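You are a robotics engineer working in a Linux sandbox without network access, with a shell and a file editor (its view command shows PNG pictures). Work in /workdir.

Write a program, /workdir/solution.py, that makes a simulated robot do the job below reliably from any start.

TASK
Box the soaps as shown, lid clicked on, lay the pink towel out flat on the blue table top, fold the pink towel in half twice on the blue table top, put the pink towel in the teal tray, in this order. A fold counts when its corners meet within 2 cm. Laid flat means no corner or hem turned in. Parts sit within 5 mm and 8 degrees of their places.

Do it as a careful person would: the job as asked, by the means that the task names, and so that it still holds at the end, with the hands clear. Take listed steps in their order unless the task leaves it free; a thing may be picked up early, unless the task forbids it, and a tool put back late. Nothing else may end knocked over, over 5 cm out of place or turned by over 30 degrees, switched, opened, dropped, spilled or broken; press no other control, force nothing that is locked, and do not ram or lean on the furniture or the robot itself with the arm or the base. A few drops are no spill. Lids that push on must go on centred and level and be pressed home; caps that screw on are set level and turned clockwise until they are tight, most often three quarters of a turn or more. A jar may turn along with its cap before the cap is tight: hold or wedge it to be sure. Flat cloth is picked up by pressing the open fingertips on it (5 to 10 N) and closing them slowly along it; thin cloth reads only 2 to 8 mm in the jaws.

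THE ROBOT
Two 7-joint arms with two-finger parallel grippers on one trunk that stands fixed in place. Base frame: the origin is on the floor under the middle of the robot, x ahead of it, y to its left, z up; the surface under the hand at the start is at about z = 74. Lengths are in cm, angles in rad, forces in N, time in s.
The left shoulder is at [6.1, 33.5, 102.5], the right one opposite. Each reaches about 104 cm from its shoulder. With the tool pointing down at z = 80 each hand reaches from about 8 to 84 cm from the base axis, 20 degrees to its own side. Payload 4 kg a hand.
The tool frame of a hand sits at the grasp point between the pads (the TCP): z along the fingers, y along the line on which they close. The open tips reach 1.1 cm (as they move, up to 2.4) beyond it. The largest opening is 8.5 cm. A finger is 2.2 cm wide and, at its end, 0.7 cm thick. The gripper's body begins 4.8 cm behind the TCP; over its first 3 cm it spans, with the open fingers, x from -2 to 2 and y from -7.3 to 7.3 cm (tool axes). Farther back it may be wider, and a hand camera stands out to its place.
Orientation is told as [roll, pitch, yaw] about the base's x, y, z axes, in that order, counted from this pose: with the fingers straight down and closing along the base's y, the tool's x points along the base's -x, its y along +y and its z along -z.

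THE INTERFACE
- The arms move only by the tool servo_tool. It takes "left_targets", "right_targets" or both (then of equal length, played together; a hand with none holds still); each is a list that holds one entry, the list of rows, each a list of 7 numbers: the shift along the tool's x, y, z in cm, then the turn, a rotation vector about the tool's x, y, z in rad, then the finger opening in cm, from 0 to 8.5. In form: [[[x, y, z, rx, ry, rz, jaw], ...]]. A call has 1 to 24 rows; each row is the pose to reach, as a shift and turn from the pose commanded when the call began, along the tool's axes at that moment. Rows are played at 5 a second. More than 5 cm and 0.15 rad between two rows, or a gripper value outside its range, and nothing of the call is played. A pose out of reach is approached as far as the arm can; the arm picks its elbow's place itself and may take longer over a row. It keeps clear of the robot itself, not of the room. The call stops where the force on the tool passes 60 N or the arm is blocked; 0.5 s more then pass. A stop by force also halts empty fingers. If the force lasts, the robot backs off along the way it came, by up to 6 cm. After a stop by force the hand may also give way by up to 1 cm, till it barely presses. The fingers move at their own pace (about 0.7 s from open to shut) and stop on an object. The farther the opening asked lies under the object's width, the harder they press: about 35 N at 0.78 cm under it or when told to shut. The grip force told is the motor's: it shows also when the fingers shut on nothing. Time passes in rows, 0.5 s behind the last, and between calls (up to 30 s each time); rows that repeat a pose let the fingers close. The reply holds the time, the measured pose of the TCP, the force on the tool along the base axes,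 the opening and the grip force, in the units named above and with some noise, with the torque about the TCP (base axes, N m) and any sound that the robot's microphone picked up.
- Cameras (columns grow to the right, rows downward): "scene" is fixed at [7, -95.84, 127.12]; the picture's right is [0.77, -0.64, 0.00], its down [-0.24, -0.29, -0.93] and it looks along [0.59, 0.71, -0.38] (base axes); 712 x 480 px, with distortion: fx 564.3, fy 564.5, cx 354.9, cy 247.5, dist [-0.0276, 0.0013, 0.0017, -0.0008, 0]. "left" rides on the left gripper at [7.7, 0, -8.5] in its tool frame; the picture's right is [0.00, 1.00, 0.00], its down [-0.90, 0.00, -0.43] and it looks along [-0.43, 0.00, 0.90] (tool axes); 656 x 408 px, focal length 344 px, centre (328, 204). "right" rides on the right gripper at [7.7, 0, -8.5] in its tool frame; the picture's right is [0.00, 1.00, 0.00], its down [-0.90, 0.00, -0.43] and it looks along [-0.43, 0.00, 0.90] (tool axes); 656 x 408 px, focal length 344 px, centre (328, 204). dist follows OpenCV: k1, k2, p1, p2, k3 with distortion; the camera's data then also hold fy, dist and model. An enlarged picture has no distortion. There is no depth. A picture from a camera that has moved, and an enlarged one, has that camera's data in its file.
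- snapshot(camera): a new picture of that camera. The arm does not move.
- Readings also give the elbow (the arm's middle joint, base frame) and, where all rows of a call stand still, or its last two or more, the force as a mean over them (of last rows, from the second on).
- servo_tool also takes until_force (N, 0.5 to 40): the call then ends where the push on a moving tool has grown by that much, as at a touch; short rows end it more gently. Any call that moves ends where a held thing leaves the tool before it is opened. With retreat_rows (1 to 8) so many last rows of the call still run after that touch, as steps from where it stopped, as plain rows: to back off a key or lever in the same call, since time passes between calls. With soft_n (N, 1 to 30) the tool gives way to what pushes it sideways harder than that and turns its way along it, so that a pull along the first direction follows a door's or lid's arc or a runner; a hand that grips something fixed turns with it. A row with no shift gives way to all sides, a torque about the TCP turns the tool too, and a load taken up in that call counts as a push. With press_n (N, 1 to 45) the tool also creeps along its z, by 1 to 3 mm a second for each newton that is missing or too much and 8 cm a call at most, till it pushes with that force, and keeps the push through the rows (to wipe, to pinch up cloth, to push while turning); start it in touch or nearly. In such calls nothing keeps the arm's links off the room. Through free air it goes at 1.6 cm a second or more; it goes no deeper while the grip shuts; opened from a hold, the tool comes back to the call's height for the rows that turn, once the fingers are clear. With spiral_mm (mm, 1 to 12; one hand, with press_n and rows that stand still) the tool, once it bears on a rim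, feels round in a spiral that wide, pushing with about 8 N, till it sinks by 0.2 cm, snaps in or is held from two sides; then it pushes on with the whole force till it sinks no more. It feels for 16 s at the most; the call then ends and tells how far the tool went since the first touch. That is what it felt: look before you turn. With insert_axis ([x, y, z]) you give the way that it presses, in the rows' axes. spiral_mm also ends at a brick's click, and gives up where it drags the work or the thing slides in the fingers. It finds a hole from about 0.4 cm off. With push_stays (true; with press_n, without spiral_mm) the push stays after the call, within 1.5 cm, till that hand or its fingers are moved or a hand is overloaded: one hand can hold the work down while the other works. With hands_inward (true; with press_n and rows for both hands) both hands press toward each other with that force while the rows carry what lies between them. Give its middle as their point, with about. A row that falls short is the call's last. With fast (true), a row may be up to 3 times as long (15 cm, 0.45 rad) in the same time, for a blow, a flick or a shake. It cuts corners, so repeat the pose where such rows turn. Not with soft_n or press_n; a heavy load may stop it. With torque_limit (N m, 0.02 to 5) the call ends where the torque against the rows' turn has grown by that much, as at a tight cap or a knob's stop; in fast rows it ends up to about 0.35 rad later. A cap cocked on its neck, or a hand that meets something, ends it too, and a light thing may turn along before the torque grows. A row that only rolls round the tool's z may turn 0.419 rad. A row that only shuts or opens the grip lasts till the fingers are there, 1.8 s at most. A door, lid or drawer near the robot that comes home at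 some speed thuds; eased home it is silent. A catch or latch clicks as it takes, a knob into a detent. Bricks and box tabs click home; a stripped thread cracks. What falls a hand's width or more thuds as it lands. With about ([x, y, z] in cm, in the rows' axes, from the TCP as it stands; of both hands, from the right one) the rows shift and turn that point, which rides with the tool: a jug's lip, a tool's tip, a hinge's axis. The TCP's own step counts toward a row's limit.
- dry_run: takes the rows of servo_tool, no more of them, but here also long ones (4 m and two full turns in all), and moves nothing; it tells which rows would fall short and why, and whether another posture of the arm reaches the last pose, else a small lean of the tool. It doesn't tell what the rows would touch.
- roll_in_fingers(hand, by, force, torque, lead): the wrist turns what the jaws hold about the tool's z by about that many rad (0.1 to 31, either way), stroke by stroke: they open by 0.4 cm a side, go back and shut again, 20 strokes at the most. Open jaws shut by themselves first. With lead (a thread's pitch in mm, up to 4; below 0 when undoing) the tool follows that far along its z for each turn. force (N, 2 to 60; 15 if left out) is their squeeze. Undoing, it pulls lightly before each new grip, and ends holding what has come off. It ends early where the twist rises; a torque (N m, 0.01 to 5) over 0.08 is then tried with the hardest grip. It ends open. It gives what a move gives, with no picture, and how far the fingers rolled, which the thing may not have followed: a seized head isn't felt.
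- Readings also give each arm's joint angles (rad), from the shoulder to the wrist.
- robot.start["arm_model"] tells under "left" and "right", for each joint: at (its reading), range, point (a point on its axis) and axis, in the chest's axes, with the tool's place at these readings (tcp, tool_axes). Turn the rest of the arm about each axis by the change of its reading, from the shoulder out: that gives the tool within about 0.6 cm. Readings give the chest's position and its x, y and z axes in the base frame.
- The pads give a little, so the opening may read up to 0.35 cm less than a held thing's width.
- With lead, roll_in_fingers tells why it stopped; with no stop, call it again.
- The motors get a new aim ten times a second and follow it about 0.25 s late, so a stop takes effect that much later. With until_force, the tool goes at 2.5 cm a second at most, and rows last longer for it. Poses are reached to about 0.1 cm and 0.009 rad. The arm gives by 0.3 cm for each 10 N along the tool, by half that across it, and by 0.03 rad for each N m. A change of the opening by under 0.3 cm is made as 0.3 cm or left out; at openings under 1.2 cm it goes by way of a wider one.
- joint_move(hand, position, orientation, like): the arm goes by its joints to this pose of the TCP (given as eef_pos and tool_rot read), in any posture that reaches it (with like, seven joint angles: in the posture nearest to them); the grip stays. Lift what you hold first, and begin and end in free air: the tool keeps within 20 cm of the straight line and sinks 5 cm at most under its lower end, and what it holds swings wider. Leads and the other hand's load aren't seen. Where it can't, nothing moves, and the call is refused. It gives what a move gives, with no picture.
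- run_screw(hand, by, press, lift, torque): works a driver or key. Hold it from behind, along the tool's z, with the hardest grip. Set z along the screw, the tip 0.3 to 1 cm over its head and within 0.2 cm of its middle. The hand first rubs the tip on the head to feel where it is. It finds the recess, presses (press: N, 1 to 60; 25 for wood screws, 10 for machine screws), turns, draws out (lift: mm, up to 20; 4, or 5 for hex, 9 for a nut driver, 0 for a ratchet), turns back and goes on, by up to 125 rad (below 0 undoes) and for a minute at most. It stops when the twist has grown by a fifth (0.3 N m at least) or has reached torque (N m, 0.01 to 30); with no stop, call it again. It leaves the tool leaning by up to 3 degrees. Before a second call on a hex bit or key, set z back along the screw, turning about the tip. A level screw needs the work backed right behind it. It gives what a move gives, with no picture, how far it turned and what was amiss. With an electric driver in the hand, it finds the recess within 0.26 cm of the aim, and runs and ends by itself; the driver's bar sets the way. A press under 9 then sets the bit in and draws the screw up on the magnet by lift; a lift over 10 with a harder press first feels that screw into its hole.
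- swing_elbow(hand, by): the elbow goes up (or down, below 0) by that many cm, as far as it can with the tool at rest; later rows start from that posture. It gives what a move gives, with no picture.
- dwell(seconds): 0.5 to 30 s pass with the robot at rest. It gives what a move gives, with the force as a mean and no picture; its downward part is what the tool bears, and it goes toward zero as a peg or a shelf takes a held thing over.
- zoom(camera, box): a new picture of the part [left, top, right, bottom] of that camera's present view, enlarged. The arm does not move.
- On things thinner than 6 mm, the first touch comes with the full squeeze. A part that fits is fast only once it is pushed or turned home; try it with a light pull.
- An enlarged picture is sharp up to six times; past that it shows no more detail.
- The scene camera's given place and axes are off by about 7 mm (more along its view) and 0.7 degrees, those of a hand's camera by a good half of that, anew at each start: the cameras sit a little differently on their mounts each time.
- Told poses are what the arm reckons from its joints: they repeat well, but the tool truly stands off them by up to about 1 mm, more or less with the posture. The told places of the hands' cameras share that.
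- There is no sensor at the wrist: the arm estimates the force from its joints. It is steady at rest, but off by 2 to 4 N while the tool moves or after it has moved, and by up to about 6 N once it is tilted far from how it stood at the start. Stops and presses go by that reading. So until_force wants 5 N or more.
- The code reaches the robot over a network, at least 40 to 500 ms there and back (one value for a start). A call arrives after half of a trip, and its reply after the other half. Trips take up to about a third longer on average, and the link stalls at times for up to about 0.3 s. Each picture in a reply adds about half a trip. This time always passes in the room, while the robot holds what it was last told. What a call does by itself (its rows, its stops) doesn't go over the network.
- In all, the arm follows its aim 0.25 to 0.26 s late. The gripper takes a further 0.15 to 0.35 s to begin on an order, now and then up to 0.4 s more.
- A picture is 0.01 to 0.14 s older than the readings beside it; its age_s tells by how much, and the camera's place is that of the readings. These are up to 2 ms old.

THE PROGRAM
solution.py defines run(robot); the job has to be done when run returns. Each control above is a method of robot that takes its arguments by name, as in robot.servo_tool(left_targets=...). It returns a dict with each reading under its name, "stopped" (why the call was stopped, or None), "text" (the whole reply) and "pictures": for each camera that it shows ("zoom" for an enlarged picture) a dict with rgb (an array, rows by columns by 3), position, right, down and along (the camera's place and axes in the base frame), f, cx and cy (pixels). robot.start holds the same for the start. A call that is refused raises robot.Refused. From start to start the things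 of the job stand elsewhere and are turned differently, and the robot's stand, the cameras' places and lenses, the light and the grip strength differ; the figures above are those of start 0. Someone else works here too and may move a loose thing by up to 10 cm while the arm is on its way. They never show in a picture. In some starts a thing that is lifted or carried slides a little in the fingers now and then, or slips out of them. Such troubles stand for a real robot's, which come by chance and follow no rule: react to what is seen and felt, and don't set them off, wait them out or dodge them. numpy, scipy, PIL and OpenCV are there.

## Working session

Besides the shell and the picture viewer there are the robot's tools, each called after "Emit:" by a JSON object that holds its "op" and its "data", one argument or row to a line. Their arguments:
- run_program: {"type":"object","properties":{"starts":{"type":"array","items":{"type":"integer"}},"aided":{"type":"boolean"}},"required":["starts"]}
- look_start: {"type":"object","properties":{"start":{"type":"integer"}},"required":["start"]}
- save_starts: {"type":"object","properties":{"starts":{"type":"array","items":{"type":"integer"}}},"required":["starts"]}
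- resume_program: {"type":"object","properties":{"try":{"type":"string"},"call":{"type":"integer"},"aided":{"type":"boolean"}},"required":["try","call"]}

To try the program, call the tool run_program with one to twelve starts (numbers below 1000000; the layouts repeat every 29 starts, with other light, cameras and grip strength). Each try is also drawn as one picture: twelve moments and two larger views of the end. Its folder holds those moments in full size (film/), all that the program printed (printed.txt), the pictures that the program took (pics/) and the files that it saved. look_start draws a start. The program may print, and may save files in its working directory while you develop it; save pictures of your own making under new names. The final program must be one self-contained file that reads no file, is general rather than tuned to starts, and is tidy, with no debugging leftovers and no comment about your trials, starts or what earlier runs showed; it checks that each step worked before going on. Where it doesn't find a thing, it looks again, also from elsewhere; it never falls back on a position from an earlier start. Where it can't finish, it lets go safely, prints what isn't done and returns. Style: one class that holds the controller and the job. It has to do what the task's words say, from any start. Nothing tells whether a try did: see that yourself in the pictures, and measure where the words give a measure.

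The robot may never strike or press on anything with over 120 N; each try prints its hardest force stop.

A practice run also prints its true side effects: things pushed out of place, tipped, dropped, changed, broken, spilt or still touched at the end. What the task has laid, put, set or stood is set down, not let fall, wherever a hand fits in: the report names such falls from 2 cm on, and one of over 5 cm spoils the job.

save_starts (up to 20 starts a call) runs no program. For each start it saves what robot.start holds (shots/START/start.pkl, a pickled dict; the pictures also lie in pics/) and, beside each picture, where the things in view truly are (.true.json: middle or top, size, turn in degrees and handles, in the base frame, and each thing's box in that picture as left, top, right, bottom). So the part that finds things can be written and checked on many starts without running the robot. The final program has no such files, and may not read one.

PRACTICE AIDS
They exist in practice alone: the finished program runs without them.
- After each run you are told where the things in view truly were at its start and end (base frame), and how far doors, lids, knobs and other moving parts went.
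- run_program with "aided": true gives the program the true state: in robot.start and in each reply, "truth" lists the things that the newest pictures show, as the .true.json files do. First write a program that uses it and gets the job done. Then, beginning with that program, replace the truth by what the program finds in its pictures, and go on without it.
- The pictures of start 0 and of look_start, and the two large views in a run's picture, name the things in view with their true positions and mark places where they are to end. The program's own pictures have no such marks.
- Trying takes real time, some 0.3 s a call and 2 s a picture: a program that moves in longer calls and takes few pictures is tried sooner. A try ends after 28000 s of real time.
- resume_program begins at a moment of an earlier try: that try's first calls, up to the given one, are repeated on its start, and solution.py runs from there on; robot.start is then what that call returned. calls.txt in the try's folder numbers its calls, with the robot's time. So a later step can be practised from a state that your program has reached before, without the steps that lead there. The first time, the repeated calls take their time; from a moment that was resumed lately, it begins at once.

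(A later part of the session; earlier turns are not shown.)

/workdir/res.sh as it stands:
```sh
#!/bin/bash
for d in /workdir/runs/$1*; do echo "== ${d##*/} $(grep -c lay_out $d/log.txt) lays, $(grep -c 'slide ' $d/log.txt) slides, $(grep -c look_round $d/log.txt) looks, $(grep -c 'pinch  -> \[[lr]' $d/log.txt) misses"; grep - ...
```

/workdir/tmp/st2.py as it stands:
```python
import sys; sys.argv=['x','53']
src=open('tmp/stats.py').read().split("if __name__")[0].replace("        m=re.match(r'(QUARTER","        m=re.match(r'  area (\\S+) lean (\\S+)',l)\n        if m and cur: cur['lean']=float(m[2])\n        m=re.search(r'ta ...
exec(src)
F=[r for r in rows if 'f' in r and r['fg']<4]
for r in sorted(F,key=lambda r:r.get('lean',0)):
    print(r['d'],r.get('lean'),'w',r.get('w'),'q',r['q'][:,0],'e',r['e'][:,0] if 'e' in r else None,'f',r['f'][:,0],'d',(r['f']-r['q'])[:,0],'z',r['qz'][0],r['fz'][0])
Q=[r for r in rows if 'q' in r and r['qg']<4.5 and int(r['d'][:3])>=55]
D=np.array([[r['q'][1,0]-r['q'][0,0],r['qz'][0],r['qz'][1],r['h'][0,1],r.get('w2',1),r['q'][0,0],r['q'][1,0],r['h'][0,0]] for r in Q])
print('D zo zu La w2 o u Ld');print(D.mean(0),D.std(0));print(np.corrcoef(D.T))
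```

Emit:
{"op": "run_program", "data": {
  "starts": [145,146,147,148,149,150,152,154,155,176,178,181],
  "aided": true
}}

```text
start 145: the program ran to its end; ended at 1010 s after 484 calls; force stops 0; side effects: none; picture: runs/060_start145/film.png
truly, at the start (base frame, cm): soap dish middle [67.8, 25.9, 75.1], turned -103.0 degrees; drain grid middle [50.3, 19.4, 75.4], turned -13.0 degrees; green soap middle [47.5, 38.4, 75.2], turned 36.0 degrees; green soap middle [67.4, 51.5, 75.2], turned 69.0 degrees; soap dish lid middle [88.0, 28.2, 75.4], turned -82.0 degrees; pink towel middle [65.4, 0.3, 76.0], its own corners [[75.4, 0.8, 74.3], [66.3, -9.4, 74.3], [63.8, -14.6, 76.1], [66.5, 12.7, 75.1]], 32% lying open; blue table top top [74.2, 2.0, 74.0], turned -90.0 degrees; towel tray top [58.8, -32.3, 74.4], turned -78.0 degrees; teal tray middle [58.8, -32.3, 75.7], turned -78.0 degrees
truly, at the end (base frame, cm): soap dish middle [56.2, 35.8, 75.1], turned 180.0 degrees; soap dish lid middle [56.2, 35.8, 76.6], turned 180.0 degrees; pink towel middle [58.2, -32.5, 75.6], its own corners [[49.3, -26.7, 74.7], [49.2, -25.9, 76.6], [48.5, -26.3, 76.1], [48.9, -26.3, 75.3]], 26% lying open; blue table top top [74.2, 2.0, 74.0], turned -90.0 degrees; towel tray top [58.8, -32.3, 74.4], turned -78.0 degrees; teal tray middle [58.8, -32.3, 75.7], turned -78.0 degrees
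Stopped: the towel's corners do not stay together
Not done: put the towel in the tray

start 146: the program ran to its end; ended at 1064 s after 509 calls; force stops 0; side effects: none; picture: runs/060_start146/film.png
truly, at the start (base frame, cm): soap dish middle [56.1, 25.8, 75.1], turned -96.0 degrees; drain grid middle [42.2, 26.0, 75.4], turned -92.0 degrees; green soap middle [53.3, 43.9, 75.2], turned 16.0 degrees; green soap middle [38.7, 14.7, 75.2], turned -88.0 degrees; soap dish lid middle [82.7, 34.6, 75.4], turned -15.0 degrees; pink towel middle [54.7, -5.5, 76.1], its own corners [[64.4, -7.6, 74.3], [53.4, -15.1, 74.3], [51.0, -19.2, 76.3], [58.3, 4.1, 75.9]], 31% lying open; blue table top top [69.2, -3.0, 74.0], turned -90.0 degrees; towel tray top [56.4, -33.2, 74.4], turned -73.0 degrees; teal tray middle [56.4, -33.2, 75.7], turned -73.0 degrees; leaflet middle [80.6, 6.1, 87.3], turned -96.0 degrees
truly, at the end (base frame, cm): soap dish middle [51.4, 35.7, 75.1], turned 0.0 degrees; soap dish lid middle [51.4, 35.7, 76.6], turned 0.0 degrees; pink towel middle [56.0, -34.0, 75.6], its own corners [[47.3, -28.0, 75.2], [45.5, -28.6, 75.8], [46.4, -27.8, 76.6], [47.7, -27.8, 74.7]], 27% lying open; blue table top top [69.2, -3.0, 74.0], turned -90.0 degrees; towel tray top [56.3, -33.2, 74.4], turned -73.0 degrees; teal tray middle [56.3, -33.2, 75.7], turned -73.0 degrees
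Stopped: the towel's corners do not stay together
Not done: put the towel in the tray

start 147: the program ran to its end; ended at 909 s after 388 calls; force stops 0; side effects: none; picture: runs/060_start147/film.png
truly, at the start (base frame, cm): soap dish middle [45.6, 23.1, 75.1], turned 164.0 degrees; drain grid middle [48.5, 53.4, 75.4], turned 160.0 degrees; green soap middle [42.5, 37.0, 75.2], turned 148.0 degrees; green soap middle [72.8, 21.1, 75.2], turned -159.0 degrees; soap dish lid middle [64.9, 33.4, 75.4], turned 123.0 degrees; pink towel middle [56.8, 1.5, 76.0], its own corners [[64.8, 7.8, 75.7], [63.7, -6.0, 74.3], [64.3, -11.8, 74.3], [49.7, 12.5, 75.6]], 33% lying open; blue table top top [64.2, 2.0, 74.0], turned -90.0 degrees; towel tray top [51.9, -36.7, 74.4], turned -105.0 degrees; leaflet middle [81.7, -10.1, 87.3], turned -83.0 degrees; teal tray middle [51.9, -36.7, 75.7], turned -105.0 degrees
truly, at the end (base frame, cm): soap dish middle [46.3, 35.8, 75.1], turned -180.0 degrees; soap dish lid middle [46.3, 35.8, 76.6], turned -180.0 degrees; pink towel middle [51.4, -36.2, 75.7], its own corners [[45.0, -26.4, 75.8], [46.4, -26.5, 75.3], [46.5, -26.8, 74.7], [46.4, -26.5, 76.4]], 26% lying open; blue table top top [64.2, 2.0, 74.0], turned -90.0 degrees; towel tray top [51.7, -36.6, 74.4], turned -105.0 degrees; teal tray middle [51.7, -36.6, 75.7], turned -105.0 degrees
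Stopped: the towel's corners do not stay together
Not done: put the towel in the tray

start 148: the program ran to its end; ended at 729 s after 345 calls; force stops 0; side effects: none; picture: runs/060_start148/film.png
truly, at the start (base frame, cm): soap dish middle [58.4, 34.1, 75.1], turned -172.0 degrees; drain grid middle [43.0, 15.1, 75.4], turned -10.0 degrees; green soap middle [39.2, 32.8, 75.2], turned 73.0 degrees; green soap middle [57.3, 7.3, 75.2], turned 68.0 degrees; soap dish lid middle [62.9, 20.8, 75.4], turned -5.0 degrees; pink towel middle [50.4, -8.6, 76.0], its own corners [[60.0, -7.3, 74.4], [51.8, -18.3, 74.3], [49.4, -22.9, 76.1], [50.3, 3.7, 74.5]], 29% lying open; blue table top top [69.2, -8.0, 74.0], turned -90.0 degrees; towel tray top [58.1, -39.5, 74.4], turned -99.0 degrees; teal tray middle [58.1, -39.5, 75.7], turned -99.0 degrees
truly, at the end (base frame, cm): soap dish middle [58.6, 34.0, 75.1], turned -172.0 degrees; soap dish lid middle [58.6, 34.0, 76.6], turned 8.0 degrees; pink towel middle [57.5, -39.1, 75.9], its own corners [[51.0, -30.3, 76.8], [50.7, -30.5, 76.2], [50.2, -30.7, 75.6], [51.5, -29.9, 77.3]], 26% lying open; blue table top top [69.2, -8.0, 74.0], turned -90.0 degrees; towel tray top [58.1, -39.5, 74.4], turned -99.0 degrees; teal tray middle [58.1, -39.5, 75.7], turned -99.0 degrees
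Stopped: the towel's corners do not stay together
Not done: put the towel in the tray

start 149: the program ran to its end; ended at 981 s after 458 calls; force stops 0; side effects: none; picture: runs/060_start149/film.png
truly, at the start (base frame, cm): soap dish middle [58.4, 38.5, 75.1], turned 85.0 degrees; drain grid middle [48.0, 31.6, 75.4], turned -75.0 degrees; green soap middle [50.4, 18.1, 75.2], turned 6.0 degrees; green soap middle [42.3, 6.9, 75.2], turned -55.0 degrees; soap dish lid middle [78.7, 24.5, 75.4], turned -73.0 degrees; pink towel middle [49.7, -5.9, 76.0], its own corners [[57.9, 0.1, 74.5], [56.3, -13.7, 74.3], [58.8, -17.5, 74.8], [40.4, 3.7, 75.0]], 32% lying open; blue table top top [69.2, -3.0, 74.0], turned -90.0 degrees; towel tray top [53.1, -41.2, 74.4], turned -63.0 degrees; teal tray middle [53.1, -41.2, 75.7], turned -63.0 degrees
truly, at the end (base frame, cm): soap dish middle [58.5, 38.7, 75.1], turned 88.0 degrees; soap dish lid middle [58.5, 38.7, 76.6], turned 89.0 degrees; pink towel middle [52.1, -41.1, 75.9], its own corners [[42.1, -37.7, 75.4], [40.8, -38.5, 76.2], [42.2, -37.1, 76.7], [42.1, -37.8, 74.8]], 25% lying open; blue table top top [69.2, -3.0, 74.0], turned -90.0 degrees; towel tray top [53.1, -41.3, 74.4], turned -63.0 degrees; teal tray middle [53.1, -41.3, 75.7], turned -63.0 degrees
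Stopped: the towel's corners do not stay together
Not done: put the towel in the tray

start 150: the program ran to its end; ended at 1060 s after 451 calls; force stops 0; side effects: none; picture: runs/060_start150/film.png
truly, at the start (base frame, cm): soap dish middle [69.3, 38.5, 75.1], turned -84.0 degrees; drain grid middle [53.7, 24.1, 75.4], turned -86.0 degrees; green soap middle [45.1, 32.1, 75.2], turned -138.0 degrees; green soap middle [63.8, 22.3, 75.2], turned -166.0 degrees; soap dish lid middle [81.0, 22.6, 75.4], turned 102.0 degrees; pink towel middle [58.2, -5.1, 76.1], its own corners [[67.8, -2.4, 74.3], [62.2, -14.2, 74.3], [61.4, -19.4, 74.5], [54.4, 6.9, 75.8]], 31% lying open; blue table top top [74.2, -3.0, 74.0], turned -90.0 degrees; towel tray top [67.6, -31.6, 74.4], turned -93.0 degrees; teal tray middle [67.6, -31.6, 75.7], turned -93.0 degrees
truly, at the end (base frame, cm): soap dish middle [69.5, 38.5, 75.1], turned -85.0 degrees; soap dish lid middle [69.5, 38.5, 76.6], turned 96.0 degrees; pink towel middle [67.2, -31.5, 75.6], its own corners [[59.6, -24.3, 74.7], [59.8, -23.5, 76.9], [58.8, -23.5, 76.1], [59.3, -23.6, 75.3]], 26% lying open; towel tray top [67.2, -31.5, 74.4], turned -92.0 degrees; teal tray middle [67.2, -31.5, 75.7], turned -92.0 degrees
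Stopped: the towel's corners do not stay together
Not done: put the towel in the tray

start 152: the program ran to its end; ended at 1450 s after 664 calls; force stops 0; side effects: none; picture: runs/060_start152/film.png
truly, at the start (base frame, cm): soap dish middle [58.5, 30.8, 75.1], turned -96.0 degrees; drain grid middle [48.9, 22.8, 75.4], turned -98.0 degrees; green soap middle [40.9, 37.2, 75.2], turned 11.0 degrees; green soap middle [39.8, 9.8, 75.2], turned -95.0 degrees; soap dish lid middle [81.4, 30.8, 75.4], turned -63.0 degrees; pink towel middle [53.1, -2.7, 76.0], its own corners [[62.4, -0.2, 74.4], [57.2, -12.0, 74.3], [58.2, -15.5, 75.3], [49.7, 8.7, 75.0]], 28% lying open; blue table top top [69.2, 2.0, 74.0], turned -90.0 degrees; towel tray top [50.3, -30.6, 74.4], turned -83.0 degrees; teal tray middle [50.3, -30.6, 75.7], turned -83.0 degrees
truly, at the end (base frame, cm): soap dish middle [51.3, 36.5, 75.1], turned -180.0 degrees; soap dish lid middle [51.3, 36.5, 76.6], turned 0.0 degrees; pink towel middle [49.8, -31.1, 75.7], its own corners [[40.6, -24.8, 74.7], [41.0, -24.2, 76.9], [40.6, -24.3, 75.9], [40.5, -24.8, 75.3]], 27% lying open; blue table top top [69.2, 2.0, 74.0], turned -90.0 degrees; towel tray top [50.3, -30.6, 74.4], turned -83.0 degrees; teal tray middle [50.3, -30.6, 75.7], turned -83.0 degrees
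Stopped: the towel's corners do not stay together
Not done: put the towel in the tray

start 154: the program ran to its end; ended at 920 s after 449 calls; force stops 0; side effects: none; picture: runs/060_start154/film.png
truly, at the start (base frame, cm): soap dish middle [39.7, 35.8, 75.1], turned 21.0 degrees; drain grid middle [44.3, 48.7, 75.4], turned 164.0 degrees; green soap middle [52.1, 15.9, 75.2], turned -117.0 degrees; green soap middle [37.4, 24.8, 75.2], turned -71.0 degrees; soap dish lid middle [58.7, 29.7, 75.4], turned 82.0 degrees; pink towel middle [44.4, -2.0, 76.0], its own corners [[54.1, -3.6, 74.3], [43.9, -11.8, 74.3], [41.9, -16.2, 74.5], [46.7, 8.7, 75.7]], 30% lying open; blue table top top [64.2, 2.0, 74.0], turned -90.0 degrees; towel tray top [53.7, -32.5, 74.4], turned -73.0 degrees; teal tray middle [53.7, -32.5, 75.7], turned -73.0 degrees
truly, at the end (base frame, cm): soap dish middle [46.5, 37.0, 75.1], turned 0.0 degrees; soap dish lid middle [46.5, 37.0, 76.6], turned 0.0 degrees; pink towel middle [53.4, -32.9, 75.6], its own corners [[43.2, -28.5, 75.3], [42.5, -28.4, 75.8], [44.3, -28.1, 76.7], [43.8, -28.2, 74.7]], 27% lying open; towel tray top [53.5, -32.6, 74.4], turned -73.0 degrees; teal tray middle [53.5, -32.6, 75.7], turned -73.0 degrees
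Stopped: the towel's corners do not stay together
Not done: put the towel in the tray

start 155: the program ran to its end; ended at 932 s after 432 calls; force stops 0; side effects: none; picture: runs/060_start155/film.png
truly, at the start (base frame, cm): soap dish middle [49.9, 9.6, 75.1], turned 175.0 degrees; drain grid middle [43.2, 29.6, 75.4], turned 52.0 degrees; green soap middle [38.1, 41.1, 75.2], turned -5.0 degrees; green soap middle [34.0, 12.2, 75.2], turned -77.0 degrees; soap dish lid middle [68.5, 29.1, 75.4], turned -77.0 degrees; pink towel middle [54.6, -10.9, 76.0], its own corners [[64.3, -8.4, 74.3], [58.9, -20.2, 74.3], [60.9, -23.4, 75.3], [47.5, 0.6, 75.6]], 31% lying open; blue table top top [64.2, -8.0, 74.0], turned -90.0 degrees; towel tray top [50.7, -44.8, 74.4], turned -93.0 degrees; leaflet middle [80.3, -9.8, 87.3], turned -90.0 degrees; teal tray middle [50.7, -44.8, 75.7], turned -93.0 degrees
truly, at the end (base frame, cm): soap dish middle [46.3, 35.8, 75.1], turned 179.0 degrees; soap dish lid middle [46.3, 35.8, 76.6], turned 0.0 degrees; pink towel middle [44.7, 4.5, 74.8], its own corners [[57.0, -11.1, 75.2], [50.6, 5.1, 75.9], [31.9, 19.0, 77.1], [35.8, -12.2, 74.3]], 58% lying open; blue table top top [64.2, -8.0, 74.0], turned -90.0 degrees; towel tray top [50.6, -44.8, 74.4], turned -93.0 degrees; teal tray middle [50.6, -44.8, 75.7], turned -93.0 degrees
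Stopped: the towel's corners do not stay together
Not done: fold the towel in half twice; put the towel in the tray

start 176: the program ran to its end; ended at 976 s after 438 calls; force stops 0; side effects: none; picture: runs/060_start176/film.png
truly, at the start (base frame, cm): soap dish middle [45.6, 23.1, 75.1], turned 164.0 degrees; drain grid middle [48.5, 53.4, 75.4], turned 160.0 degrees; green soap middle [42.5, 37.0, 75.2], turned 148.0 degrees; green soap middle [72.8, 21.1, 75.2], turned -159.0 degrees; soap dish lid middle [64.9, 33.4, 75.4], turned 123.0 degrees; pink towel middle [56.8, 1.5, 76.0], its own corners [[64.8, 7.8, 75.7], [63.7, -6.0, 74.3], [64.3, -11.9, 74.3], [49.7, 12.5, 75.6]], 33% lying open; blue table top top [64.2, 2.0, 74.0], turned -90.0 degrees; towel tray top [51.9, -36.7, 74.4], turned -105.0 degrees
truly, at the end (base frame, cm): soap dish middle [46.4, 35.7, 75.1], turned -180.0 degrees; soap dish lid middle [46.4, 35.7, 76.6], turned -180.0 degrees; pink towel middle [51.3, -36.3, 75.6], its own corners [[45.9, -26.2, 75.3], [45.8, -26.3, 75.9], [47.3, -27.3, 77.4], [46.1, -26.1, 74.7]], 27% lying open; blue table top top [64.2, 2.0, 74.0], turned -90.0 degrees; towel tray top [51.6, -36.6, 74.4], turned -105.0 degrees; teal tray middle [51.6, -36.6, 75.7], turned -105.0 degrees
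Stopped: the towel's corners do not stay together
Not done: put the towel in the tray

start 178: the program ran to its end; ended at 823 s after 348 calls; force stops 0; side effects: none; picture: runs/060_start178/film.png
truly, at the start (base frame, cm): soap dish middle [58.4, 38.4, 75.1], turned 85.0 degrees; drain grid middle [48.0, 31.5, 75.4], turned -75.0 degrees; green soap middle [50.4, 18.0, 75.2], turned 6.0 degrees; green soap middle [42.3, 6.9, 75.2], turned -55.0 degrees; soap dish lid middle [78.7, 24.5, 75.4], turned -73.0 degrees; pink towel middle [49.7, -5.9, 76.0], its own corners [[57.9, 0.1, 74.5], [56.3, -13.8, 74.3], [58.8, -17.5, 74.8], [40.4, 3.6, 75.0]], 32% lying open; blue table top top [69.2, -3.0, 74.0], turned -90.0 degrees; towel tray top [53.1, -41.2, 74.4], turned -63.0 degrees; teal tray middle [53.1, -41.2, 75.7], turned -63.0 degrees; leaflet middle [84.2, -10.6, 87.3], turned -82.0 degrees
truly, at the end (base frame, cm): soap dish middle [58.6, 38.4, 75.1], turned 85.0 degrees; soap dish lid middle [58.6, 38.4, 76.6], turned 85.0 degrees; pink towel middle [52.6, -41.6, 75.8], its own corners [[41.9, -38.1, 75.8], [42.0, -38.7, 75.3], [42.2, -38.4, 74.7], [42.3, -37.8, 76.5]], 25% lying open; blue table top top [69.2, -3.0, 74.0], turned -90.0 degrees; towel tray top [53.1, -41.2, 74.4], turned -63.0 degrees; teal tray middle [53.1, -41.2, 75.7], turned -63.0 degrees
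Stopped: the towel's corners do not stay together
Not done: put the towel in the tray

start 181: the program ran to its end; ended at 2547 s after 1111 calls; force stops 0; side effects: none; picture: runs/060_start181/film.png
truly, at the start (base frame, cm): soap dish middle [58.5, 30.8, 75.1], turned -96.0 degrees; drain grid middle [48.9, 22.8, 75.4], turned -98.0 degrees; green soap middle [40.9, 37.2, 75.2], turned 11.0 degrees; green soap middle [39.8, 9.8, 75.2], turned -95.0 degrees; soap dish lid middle [81.4, 30.8, 75.4], turned -63.0 degrees; pink towel middle [53.1, -2.7, 76.0], its own corners [[62.4, -0.2, 74.4], [57.2, -12.0, 74.3], [58.2, -15.5, 75.3], [49.7, 8.7, 75.0]], 28% lying open; blue table top top [69.2, 2.0, 74.0], turned -90.0 degrees; towel tray top [50.3, -30.6, 74.4], turned -83.0 degrees; teal tray middle [50.3, -30.6, 75.7], turned -83.0 degrees
truly, at the end (base frame, cm): soap dish middle [51.3, 36.4, 75.1], turned -180.0 degrees; soap dish lid middle [51.3, 36.4, 76.6], turned 0.0 degrees; pink towel middle [53.6, 1.7, 74.5], its own corners [[63.0, -10.8, 77.3], [65.1, 21.8, 74.6], [36.3, 17.7, 74.3], [44.0, -19.0, 74.3]], 89% lying open; blue table top top [69.2, 2.0, 74.0], turned -90.0 degrees; towel tray top [50.3, -30.6, 74.4], turned -83.0 degrees; leaflet middle [85.2, -2.2, 87.3], turned -80.0 degrees; teal tray middle [50.3, -30.6, 75.7], turned -83.0 degrees
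Stopped: the towel does not lie flat
Not done: lay the towel out flat; fold the towel in half twice; put the towel in the tray
```

```bash
cd /workdir; python3 tmp/stats.py 60 60; python3 tmp/st2.py | grep ^060; W=170 ./res.sh 060 | grep -v "^FLAT"
```

```text
HALF L(depth,aside) R 23 mean [-0.23 -1.07 -0.18 -0.17] sd [0.36 0.23 0.48 0.28]
 gap,est L 23 mean [1.14 1.34] sd [0.24 0.27]
QUARTER o u l 22 mean [-0.31 -0.16  0.9  -0.08  0.15  0.18] sd [0.71 0.53 0.63 0.49 0.23 0.45]
 gap, est-gap 22 mean [1.47 0.08] sd [0.63 0.18]
FINAL 19 mean [-0.46  0.48  0.65  0.31  0.08  0.21] sd [0.61 0.45 0.78 0.42 0.31 0.43]
 shift 19 mean [-0.16  0.64 -0.17  0.37 -0.1   0.08] sd [0.4  0.27 0.29 0.25 0.22 0.18]
 gap, est-gap 19 mean [ 1.4  -0.18] sd [0.53 0.34]
regress on 1,Ld,La,Rd,Ra
[[-2.59 -0.05 -0.4   0.46 -0.05  0.03]
 [ 0.58  0.14  0.45 -0.39  0.06 -0.1 ]
 [-2.23  0.11 -1.23  0.69 -0.08  0.03]
 [ 0.23 -0.56  0.14 -0.61 -0.03 -0.93]
 [-0.32  0.34 -0.64 -0.07 -0.78 -0.05]]
resid [0.5  0.42 0.53 0.36 0.07 0.06]
q<1.65: 0.68  q<2 0.77
final (gap,est) [(2.34, 1.1), (2.2, 2.1), (1.98, 1.9), (1.87, 1.8), (1.82, 1.8), (1.8, 2.2), (1.66, 1.2), (1.63, 1.0), (1.56, 1.2), (1.55, 1.3), (1.53, 1.3), (1.13, 0.9), (1.03, 1.2), (0.95, 1.1), (0.89, 0.6), (0.78, 0.8), (0.72, 0.7), (0.71, 0.6), (0.51, 0.5)]
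060_start152 0.41 w 1.05 q [-0.7  0.1  0. ] e [-0.8 -0.  -0. ] f [-0.9  0.  -0.2] d [-0.2 -0.1 -0.2] z 2.4 2.9
060_start152 0.41 w 1.05 q [0.  0.4 0. ] e [0.  0.5 0.2] f [-0.5 -0.1  0.1] d [-0.5 -0.5  0.1] z 2.3 2.9
060_start181 0.41 w 1.03 q [-0.8  0.3  0.1] e [-0.8  0.4  0.2] f [-1.3  0.1 -0.2] d [-0.5 -0.2 -0.3] z 2.5 2.8
060_start155 0.42 w 1.01 q [-0.6  0.5  0. ] e [-0.6  0.5  0.2] f [-0.6 -0.1 -0.3] d [ 0.  -0.6 -0.3] z 2.3 2.8
060_start147 0.45 w 1.06 q [-0.6  1.6  0.3] e [-0.9  1.5  0.3] f [0.2 1.6 0.2] d [ 0.8  0.  -0.1] z 2.3 2.4
060_start176 0.45 w 0.97 q [0.2 1.8 0.1] e [0.1 1.6 0.1] f [-0.   2.  -0.1] d [-0.2  0.2 -0.2] z 2.9 3.0
060_start176 0.45 w 1.01 q [-0.7  0.7  0.3] e [-0.7  0.6  0.3] f [-1.5  0.2  0.2] d [-0.8 -0.5 -0.1] z 2.6 3.4
060_start149 0.5 w 0.97 q [-0.8  0.3  0.3] e [-1.   0.2  0.3] f [-0.6  0.4  0.4] d [0.2 0.1 0.1] z 2.2 2.8
060_start149 0.5 w 0.97 q [0.2 1.6 0.3] e [0.3 1.6 0.2] f [-0.4  1.5 -0. ] d [-0.6 -0.1 -0.3] z 3.0 2.7
060_start178 0.5 w 0.99 q [-0.7  0.   0.1] e [-0.9 -0.   0.2] f [-0.4  0.1  0.3] d [0.3 0.1 0.2] z 2.1 2.5
060_start154 0.52 w 1.01 q [-0.3  0.7 -0. ] e [-0.6  0.6  0. ] f [-0.1  0.4 -0.1] d [ 0.2 -0.3 -0.1] z 2.0 2.4
060_start154 0.52 w 1.01 q [-0.2  1.5  0.7] e [-0.4  1.3  0.6] f [-0.5  1.3  0.7] d [-0.3 -0.2  0. ] z 3.1 2.7
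060_start145 0.6 w 1.0 q [-0.5  0.5  0.3] e [-0.7  0.5  0.2] f [-1.2  0.2 -0.1] d [-0.7 -0.3 -0.4] z 2.2 2.7
060_start145 0.6 w 0.97 q [0.  1.  0.1] e [0.1 1.1 0.3] f [-0.1  0.7  0.3] d [-0.1 -0.3  0.2] z 2.3 2.6
060_start146 0.6 w 1.0 q [-0.5  0.6  0.3] e [-0.4  0.8  0.6] f [-0.1  0.5  0.5] d [ 0.4 -0.1  0.2] z 2.0 2.4
060_start146 0.6 w 0.92 q [1.2 2.  0.5] e [0.8 2.  0.4] f [1.2 2.3 0.4] d [ 0.   0.3 -0.1] z 2.3 2.6
060_start148 0.6 w 0.97 q [-0.7  0.1  0.1] e [-0.9  0.1  0.2] f [-1.2 -0.7 -0.5] d [-0.5 -0.8 -0.6] z 2.1 3.3
060_start150 0.6 w 0.96 q [-0.2  0.9 -0.4] e [-0.4  0.8 -0.5] f [-0.6  1.2 -0.3] d [-0.4  0.3  0.1] z 2.5 2.8
060_start150 0.6 w 0.96 q [0.  1.1 0.4] e [-0.1  1.3  0.5] f [-0.2  0.8  0.3] d [-0.2 -0.3 -0.1] z 2.5 2.9
== 060_start145 3 lays, 1 slides, 0 looks, 0 misses
HALF True gaps [1.0,0.7] est [1.4,0.8] L,R [[-0.1,-1.0],[-0.6,-0.4]] crept [[0.3,0.6],[0.5,0.1]]
QUARTER True gap 1.00 est [1.2,1.8] o/u/l [[-0.5,0.6],[0.5,0.6],[0.3,0.6]] z [2.2,1.4,0.8,0.3]
FINAL False gap 1.66 est [1.2] o/u/l [[-1.2,1.2],[0.2,1.1],[-0.1,0.8]] z [2.7,1.7,1.2,0.7]
  area 0.94 lean 0.60 rim [-3.0,-4.2,-3.4,-3.1]
HALF True gaps [1.1,0.7] est [1.2,0.8] L,R [[0.6,-0.9],[-0.7,-0.1]] crept [[0.3,-0.0],[0.0,0.1]]
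QUARTER True gap 1.08 est [1.2,1.2] o/u/l [[0.0,0.0],[1.0,0.0],[0.1,0.6]] z [2.3,1.4,0.9,0.3]
FINAL False gap 0.89 est [0.6] o/u/l [[-0.1,0.8],[0.7,0.6],[0.3,0.5]] z [2.6,2.1,1.3,0.7]
  area 0.94 lean 0.60 rim [-3.6,-2.8,-3.0,-3.1]
END 10:06:43 1009.80 1159 steps 3
== 060_start146 5 lays, 1 slides, 0 looks, 0 misses
HALF True gaps [1.1,0.3] est [1.3,0.4] L,R [[-0.5,-1.0],[0.1,-0.3]] crept [[0.1,0.2],[0.6,-0.3]]
QUARTER True gap 1.10 est [1.0,1.1] o/u/l [[-0.5,-0.2],[0.6,-0.1],[0.3,-0.2]] z [2.0,1.4,0.8,0.3]
FINAL False gap 0.71 est [0.6] o/u/l [[-0.1,0.3],[0.5,0.1],[0.5,-0.0]] z [2.4,1.9,1.3,0.7]
  area 0.94 lean 0.60 rim [-3.6,-3.8,-3.8,-3.5]
HALF True gaps [1.5,0.8] est [1.6,0.6] L,R [[-0.3,-1.5],[0.5,-0.6]] crept [[-0.3,-0.1],[0.2,0.3]]
QUARTER True gap 2.21 est [2.0,1.5] o/u/l [[1.2,-0.3],[2.0,-0.9],[0.5,-0.4]] z [2.3,1.2,0.7,0.3]
FINAL False gap 2.34 est [1.1] o/u/l [[1.2,0.4],[2.3,-0.1],[0.4,-0.1]] z [2.6,1.8,1.2,0.7]
  area 0.97 lean 0.60 rim [-3.4,-3.5,-3.0,-3.4]
END 10:07:56 1063.60 1233 steps 3
== 060_start147 2 lays, 0 slides, 1 looks, 0 misses
HALF True gaps [1.2,0.4] est [1.3,1.4] L,R [[-0.3,-1.2],[-0.4,-0.2]] crept [[1.0,0.3],[-1.6,0.4]]
QUARTER False gap 2.39 est [2.3] o/u/l [[0.7,-0.6],[2.1,-0.9],[0.1,0.4]] z [2.6,1.0,1.0,0.4]
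HALF True gaps [0.7,0.2] est [1.0,0.8] L,R [[0.4,-0.6],[0.1,-0.2]] crept [[0.4,-0.4],[-0.9,-0.3]]
QUARTER True gap 2.20 est [2.1,2.1] o/u/l [[-0.6,-0.5],[1.6,-0.5],[0.3,-0.0]] z [2.3,1.8,1.2,0.4]
FINAL False gap 1.55 est [1.3] o/u/l [[0.2,0.3],[1.6,-0.0],[0.2,0.3]] z [2.4,1.8,1.3,0.7]
  area 0.99 lean 0.45 rim [-2.8,-2.5,-2.8,-2.5]
END 10:04:07 908.00 1004 steps 3
== 060_start148 2 lays, 0 slides, 1 looks, 0 misses
HALF True gaps [0.9,0.7] est [1.2,0.7] L,R [[-0.3,-0.8],[-0.7,-0.0]] crept [[0.1,0.3],[-0.2,0.2]]
QUARTER False gap 3.20 est [3.2] o/u/l [[-2.5,0.5],[0.7,0.3],[-0.1,0.7]] z [3.1,1.2,0.9,0.3]
HALF True gaps [0.8,0.2] est [1.1,0.1] L,R [[0.2,-0.8],[-0.2,-0.1]] crept [[-0.3,-0.3],[0.7,-0.1]]
QUARTER True gap 0.81 est [1.0,1.4] o/u/l [[-0.7,0.3],[0.1,0.2],[0.1,0.2]] z [2.1,1.5,1.0,0.4]
FINAL False gap 1.53 est [1.3] o/u/l [[-1.2,1.0],[-0.7,0.5],[-0.5,0.3]] z [3.3,2.8,2.2,1.6]
  area 0.96 lean 0.60 rim [-3.1,-3.3,-3.6,-2.6]
END 10:01:26 728.70 816 steps 3
== 060_start149 4 lays, 2 slides, 0 looks, 0 misses
HALF True gaps [1.0,0.4] est [1.9,0.5] L,R [[-0.3,-1.0],[0.2,-0.3]] crept [[-1.4,-0.2],[0.7,-0.1]]
QUARTER True gap 1.42 est [1.6,2.1] o/u/l [[-0.8,0.7],[0.3,0.6],[0.3,-0.2]] z [2.2,1.4,0.9,0.3]
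FINAL False gap 1.63 est [1.0] o/u/l [[-0.6,1.2],[0.4,0.9],[0.4,-0.0]] z [2.8,1.8,1.3,0.7]
  area 0.96 lean 0.50 rim [-2.8,-4.1,-4.1,-3.2]
HALF True gaps [1.6,0.3] est [1.5,0.4] L,R [[-0.4,-1.5],[-0.0,-0.3]] crept [[0.1,0.3],[0.0,0.2]]
QUARTER True gap 1.75 est [1.8,1.8] o/u/l [[0.2,-0.6],[1.6,-0.7],[0.3,-0.0]] z [3.0,1.5,1.0,0.4]
FINAL False gap 1.98 est [1.9] o/u/l [[-0.4,0.6],[1.5,-0.0],[-0.0,0.1]] z [2.7,2.2,1.4,0.8]
  area 0.92 lean 0.50 rim [-3.0,-3.1,-2.5,-3.1]
END 10:06:16 980.50 1135 steps 3
== 060_start150 3 lays, 1 slides, 0 looks, 1 misses
HALF True gaps [1.2,0.9] est [1.6,1.0] L,R [[-0.0,-1.2],[0.7,0.5]] crept [[-0.3,0.1],[-0.4,-0.1]]
QUARTER True gap 1.30 est [1.3,1.5] o/u/l [[-0.2,-0.4],[0.9,-0.7],[-0.4,-0.7]] z [2.5,1.2,0.9,0.3]
FINAL False gap 1.87 est [1.8] o/u/l [[-0.6,0.3],[1.2,-0.2],[-0.3,-0.5]] z [2.8,1.6,1.3,0.7]
  area 0.95 lean 0.60 rim [-2.7,-3.0,-3.5,-3.2]
HALF True gaps [1.3,1.0] est [1.4,1.0] L,R [[0.5,-1.2],[-1.0,-0.3]] crept [[0.5,0.5],[0.2,0.1]]
QUARTER True gap 1.14 est [1.2,1.3] o/u/l [[0.0,0.4],[1.1,0.3],[0.4,0.8]] z [2.5,2.0,0.8,0.3]
FINAL False gap 1.13 est [0.9] o/u/l [[-0.2,0.8],[0.8,0.8],[0.3,0.7]] z [2.9,2.1,1.3,0.7]
  area 0.99 lean 0.60 rim [-4.0,-3.2,-3.2,-3.3]
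END 10:07:27 1058.60 1205 steps 3
== 060_start152 7 lays, 1 slides, 0 looks, 1 misses
HALF True gaps [1.4,0.1] est [1.7,0.2] L,R [[-0.4,-1.3],[-0.1,0.1]] crept [[-0.1,-0.0],[0.5,-0.5]]
QUARTER True gap 0.80 est [1.2,1.2] o/u/l [[-0.7,0.2],[0.1,0.2],[0.0,0.2]] z [2.4,1.4,0.9,0.3]
FINAL False gap 1.03 est [1.2] o/u/l [[-0.9,0.3],[0.0,-0.1],[-0.2,0.2]] z [2.9,1.8,1.3,0.7]
  area 0.92 lean 0.41 rim [-3.2,-3.4,-3.3,-3.5]
HALF True gaps [1.4,0.5] est [1.3,0.7] L,R [[-0.7,-1.2],[-0.5,0.2]] crept [[0.7,0.2],[-0.3,-0.3]]
QUARTER True gap 0.64 est [1.0,1.5] o/u/l [[0.0,0.2],[0.4,0.5],[0.0,0.5]] z [2.3,1.4,0.9,0.3]
FINAL False gap 0.78 est [0.8] o/u/l [[-0.5,0.5],[-0.1,0.5],[0.1,0.0]] z [2.9,1.9,1.3,0.7]
  area 0.93 lean 0.41 rim [-4.1,-3.5,-3.6,-4.1]
END 10:13:04 1449.70 1512 steps 3
== 060_start154 4 lays, 0 slides, 0 looks, 0 misses
HALF True gaps [0.7,0.2] est [0.7,0.5] L,R [[-0.2,-0.7],[0.2,-0.1]] crept [[0.4,0.0],[0.1,-0.3]]
QUARTER True gap 1.00 est [0.9,1.0] o/u/l [[-0.3,-0.5],[0.7,-0.4],[-0.0,-0.2]] z [2.0,1.4,0.9,0.3]
FINAL False gap 0.51 est [0.5] o/u/l [[-0.1,0.3],[0.4,0.1],[-0.1,-0.1]] z [2.4,1.8,1.3,0.7]
  area 0.90 lean 0.52 rim [-3.2,-3.5,-3.4,-3.1]
HALF True gaps [1.3,1.0] est [1.6,0.9] L,R [[-0.6,-1.1],[0.4,-0.9]] crept [[-0.2,-0.2],[0.4,-0.0]]
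QUARTER True gap 2.06 est [2.0,1.8] o/u/l [[-0.2,-1.2],[1.5,-0.1],[0.7,-0.2]] z [3.1,1.5,0.9,0.3]
FINAL False gap 1.82 est [1.8] o/u/l [[-0.5,-0.1],[1.3,0.2],[0.7,-0.1]] z [2.7,1.8,1.3,0.7]
  area 0.96 lean 0.52 rim [-4.1,-3.7,-4.1,-4.0]
END 10:05:19 919.30 1047 steps 3
== 060_start155 3 lays, 0 slides, 0 looks, 1 misses
HALF True gaps [1.2,0.6] est [1.4,0.8] L,R [[-0.7,-1.0],[-0.6,-0.0]] crept [[0.3,0.1],[-0.1,-0.1]]
QUARTER True gap 1.17 est [1.1,1.2] o/u/l [[-0.6,-0.1],[0.5,0.3],[0.0,0.6]] z [2.3,1.5,0.9,0.3]
FINAL False gap 0.72 est [0.7] o/u/l [[-0.6,0.4],[-0.1,0.7],[-0.3,0.6]] z [2.8,2.0,1.4,0.8]
  area 0.93 lean 0.42 rim [-2.9,-3.4,-2.7,-2.7]
HALF True gaps [1.5,0.3] est [1.6,0.7] L,R [[-0.6,-1.4],[-0.3,-0.0]] crept [[0.2,0.2],[-0.1,-0.2]]
QUARTER True gap 1.58 est [1.5,1.1] o/u/l [[0.6,-0.4],[1.4,-0.1],[-0.1,0.4]] z [2.3,1.5,0.9,0.3]
UNF shape
END 10:05:29 931.80 1061 steps 2
== 060_start176 2 lays, 0 slides, 2 looks, 0 misses
HALF True gaps [1.1,0.2] est [1.3,0.9] L,R [[-0.2,-1.1],[-0.2,0.0]] crept [[0.5,0.7],[-0.8,0.1]]
QUARTER True gap 1.97 est [2.1,2.0] o/u/l [[0.2,-0.7],[1.8,-0.7],[0.1,0.2]] z [2.9,0.9,0.9,0.3]
FINAL False gap 2.20 est [2.1] o/u/l [[-0.0,0.3],[2.0,-0.2],[-0.1,0.2]] z [3.0,1.2,1.3,0.7]
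  area 0.98 lean 0.45 rim [-2.1,-2.4,-2.2,-2.7]
HALF True gaps [1.1,0.6] est [1.1,0.5] L,R [[-0.3,-1.0],[0.4,-0.4]] crept [[0.3,0.1],[-0.1,-0.3]]
QUARTER True gap 1.61 est [1.8,1.6] o/u/l [[-0.7,-1.2],[0.7,-0.4],[0.3,-0.3]] z [2.6,1.4,0.9,0.3]
FINAL False gap 1.80 est [2.2] o/u/l [[-1.5,-0.8],[0.2,-0.3],[0.2,-0.1]] z [3.4,1.9,1.3,0.7]
  area 0.95 lean 0.45 rim [-2.4,-2.5,-3.1,-2.2]
END 10:06:06 975.50 1122 steps 3
== 060_start178 2 lays, 2 slides, 0 looks, 0 misses
HALF True gaps [1.1,0.6] est [1.2,1.3] L,R [[-0.5,-1.0],[-0.4,-0.4]] crept [[0.1,0.3],[-0.3,0.0]]
QUARTER False gap 4.57 est [4.2] o/u/l [[-3.6,0.7],[0.9,0.0],[0.3,0.5]] z [2.6,1.5,1.0,0.4]
HALF True gaps [0.9,0.3] est [0.9,0.3] L,R [[-0.0,-0.9],[0.2,-0.2]] crept [[0.0,0.2],[0.2,0.1]]
QUARTER True gap 0.81 est [1.0,1.0] o/u/l [[-0.7,-0.1],[0.0,0.0],[0.1,-0.2]] z [2.1,1.4,0.9,0.3]
FINAL False gap 0.95 est [1.1] o/u/l [[-0.4,0.5],[0.1,0.4],[0.3,-0.2]] z [2.5,1.8,1.3,0.7]
  area 0.91 lean 0.50 rim [-3.2,-3.8,-3.6,-3.1]
END 10:02:43 822.00 892 steps 3
== 060_start181 27 lays, 1 slides, 0 looks, 0 misses
HALF True gaps [1.2,1.2] est [1.5,1.7] L,R [[-0.5,-1.1],[-1.2,-0.0]] crept [[-0.3,0.1],[0.1,-0.1]]
QUARTER True gap 1.20 est [1.7,1.9] o/u/l [[-0.8,0.4],[0.3,0.7],[0.1,1.2]] z [2.5,1.4,0.9,0.3]
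FINAL False gap 1.56 est [1.2] o/u/l [[-1.3,0.8],[0.1,0.9],[-0.2,1.4]] z [2.8,1.9,1.3,0.7]
  area 0.94 lean 0.41 rim [-3.2,-4.0,-2.6,-3.1]
END 10:35:57 2546.60 2888 steps 1
```

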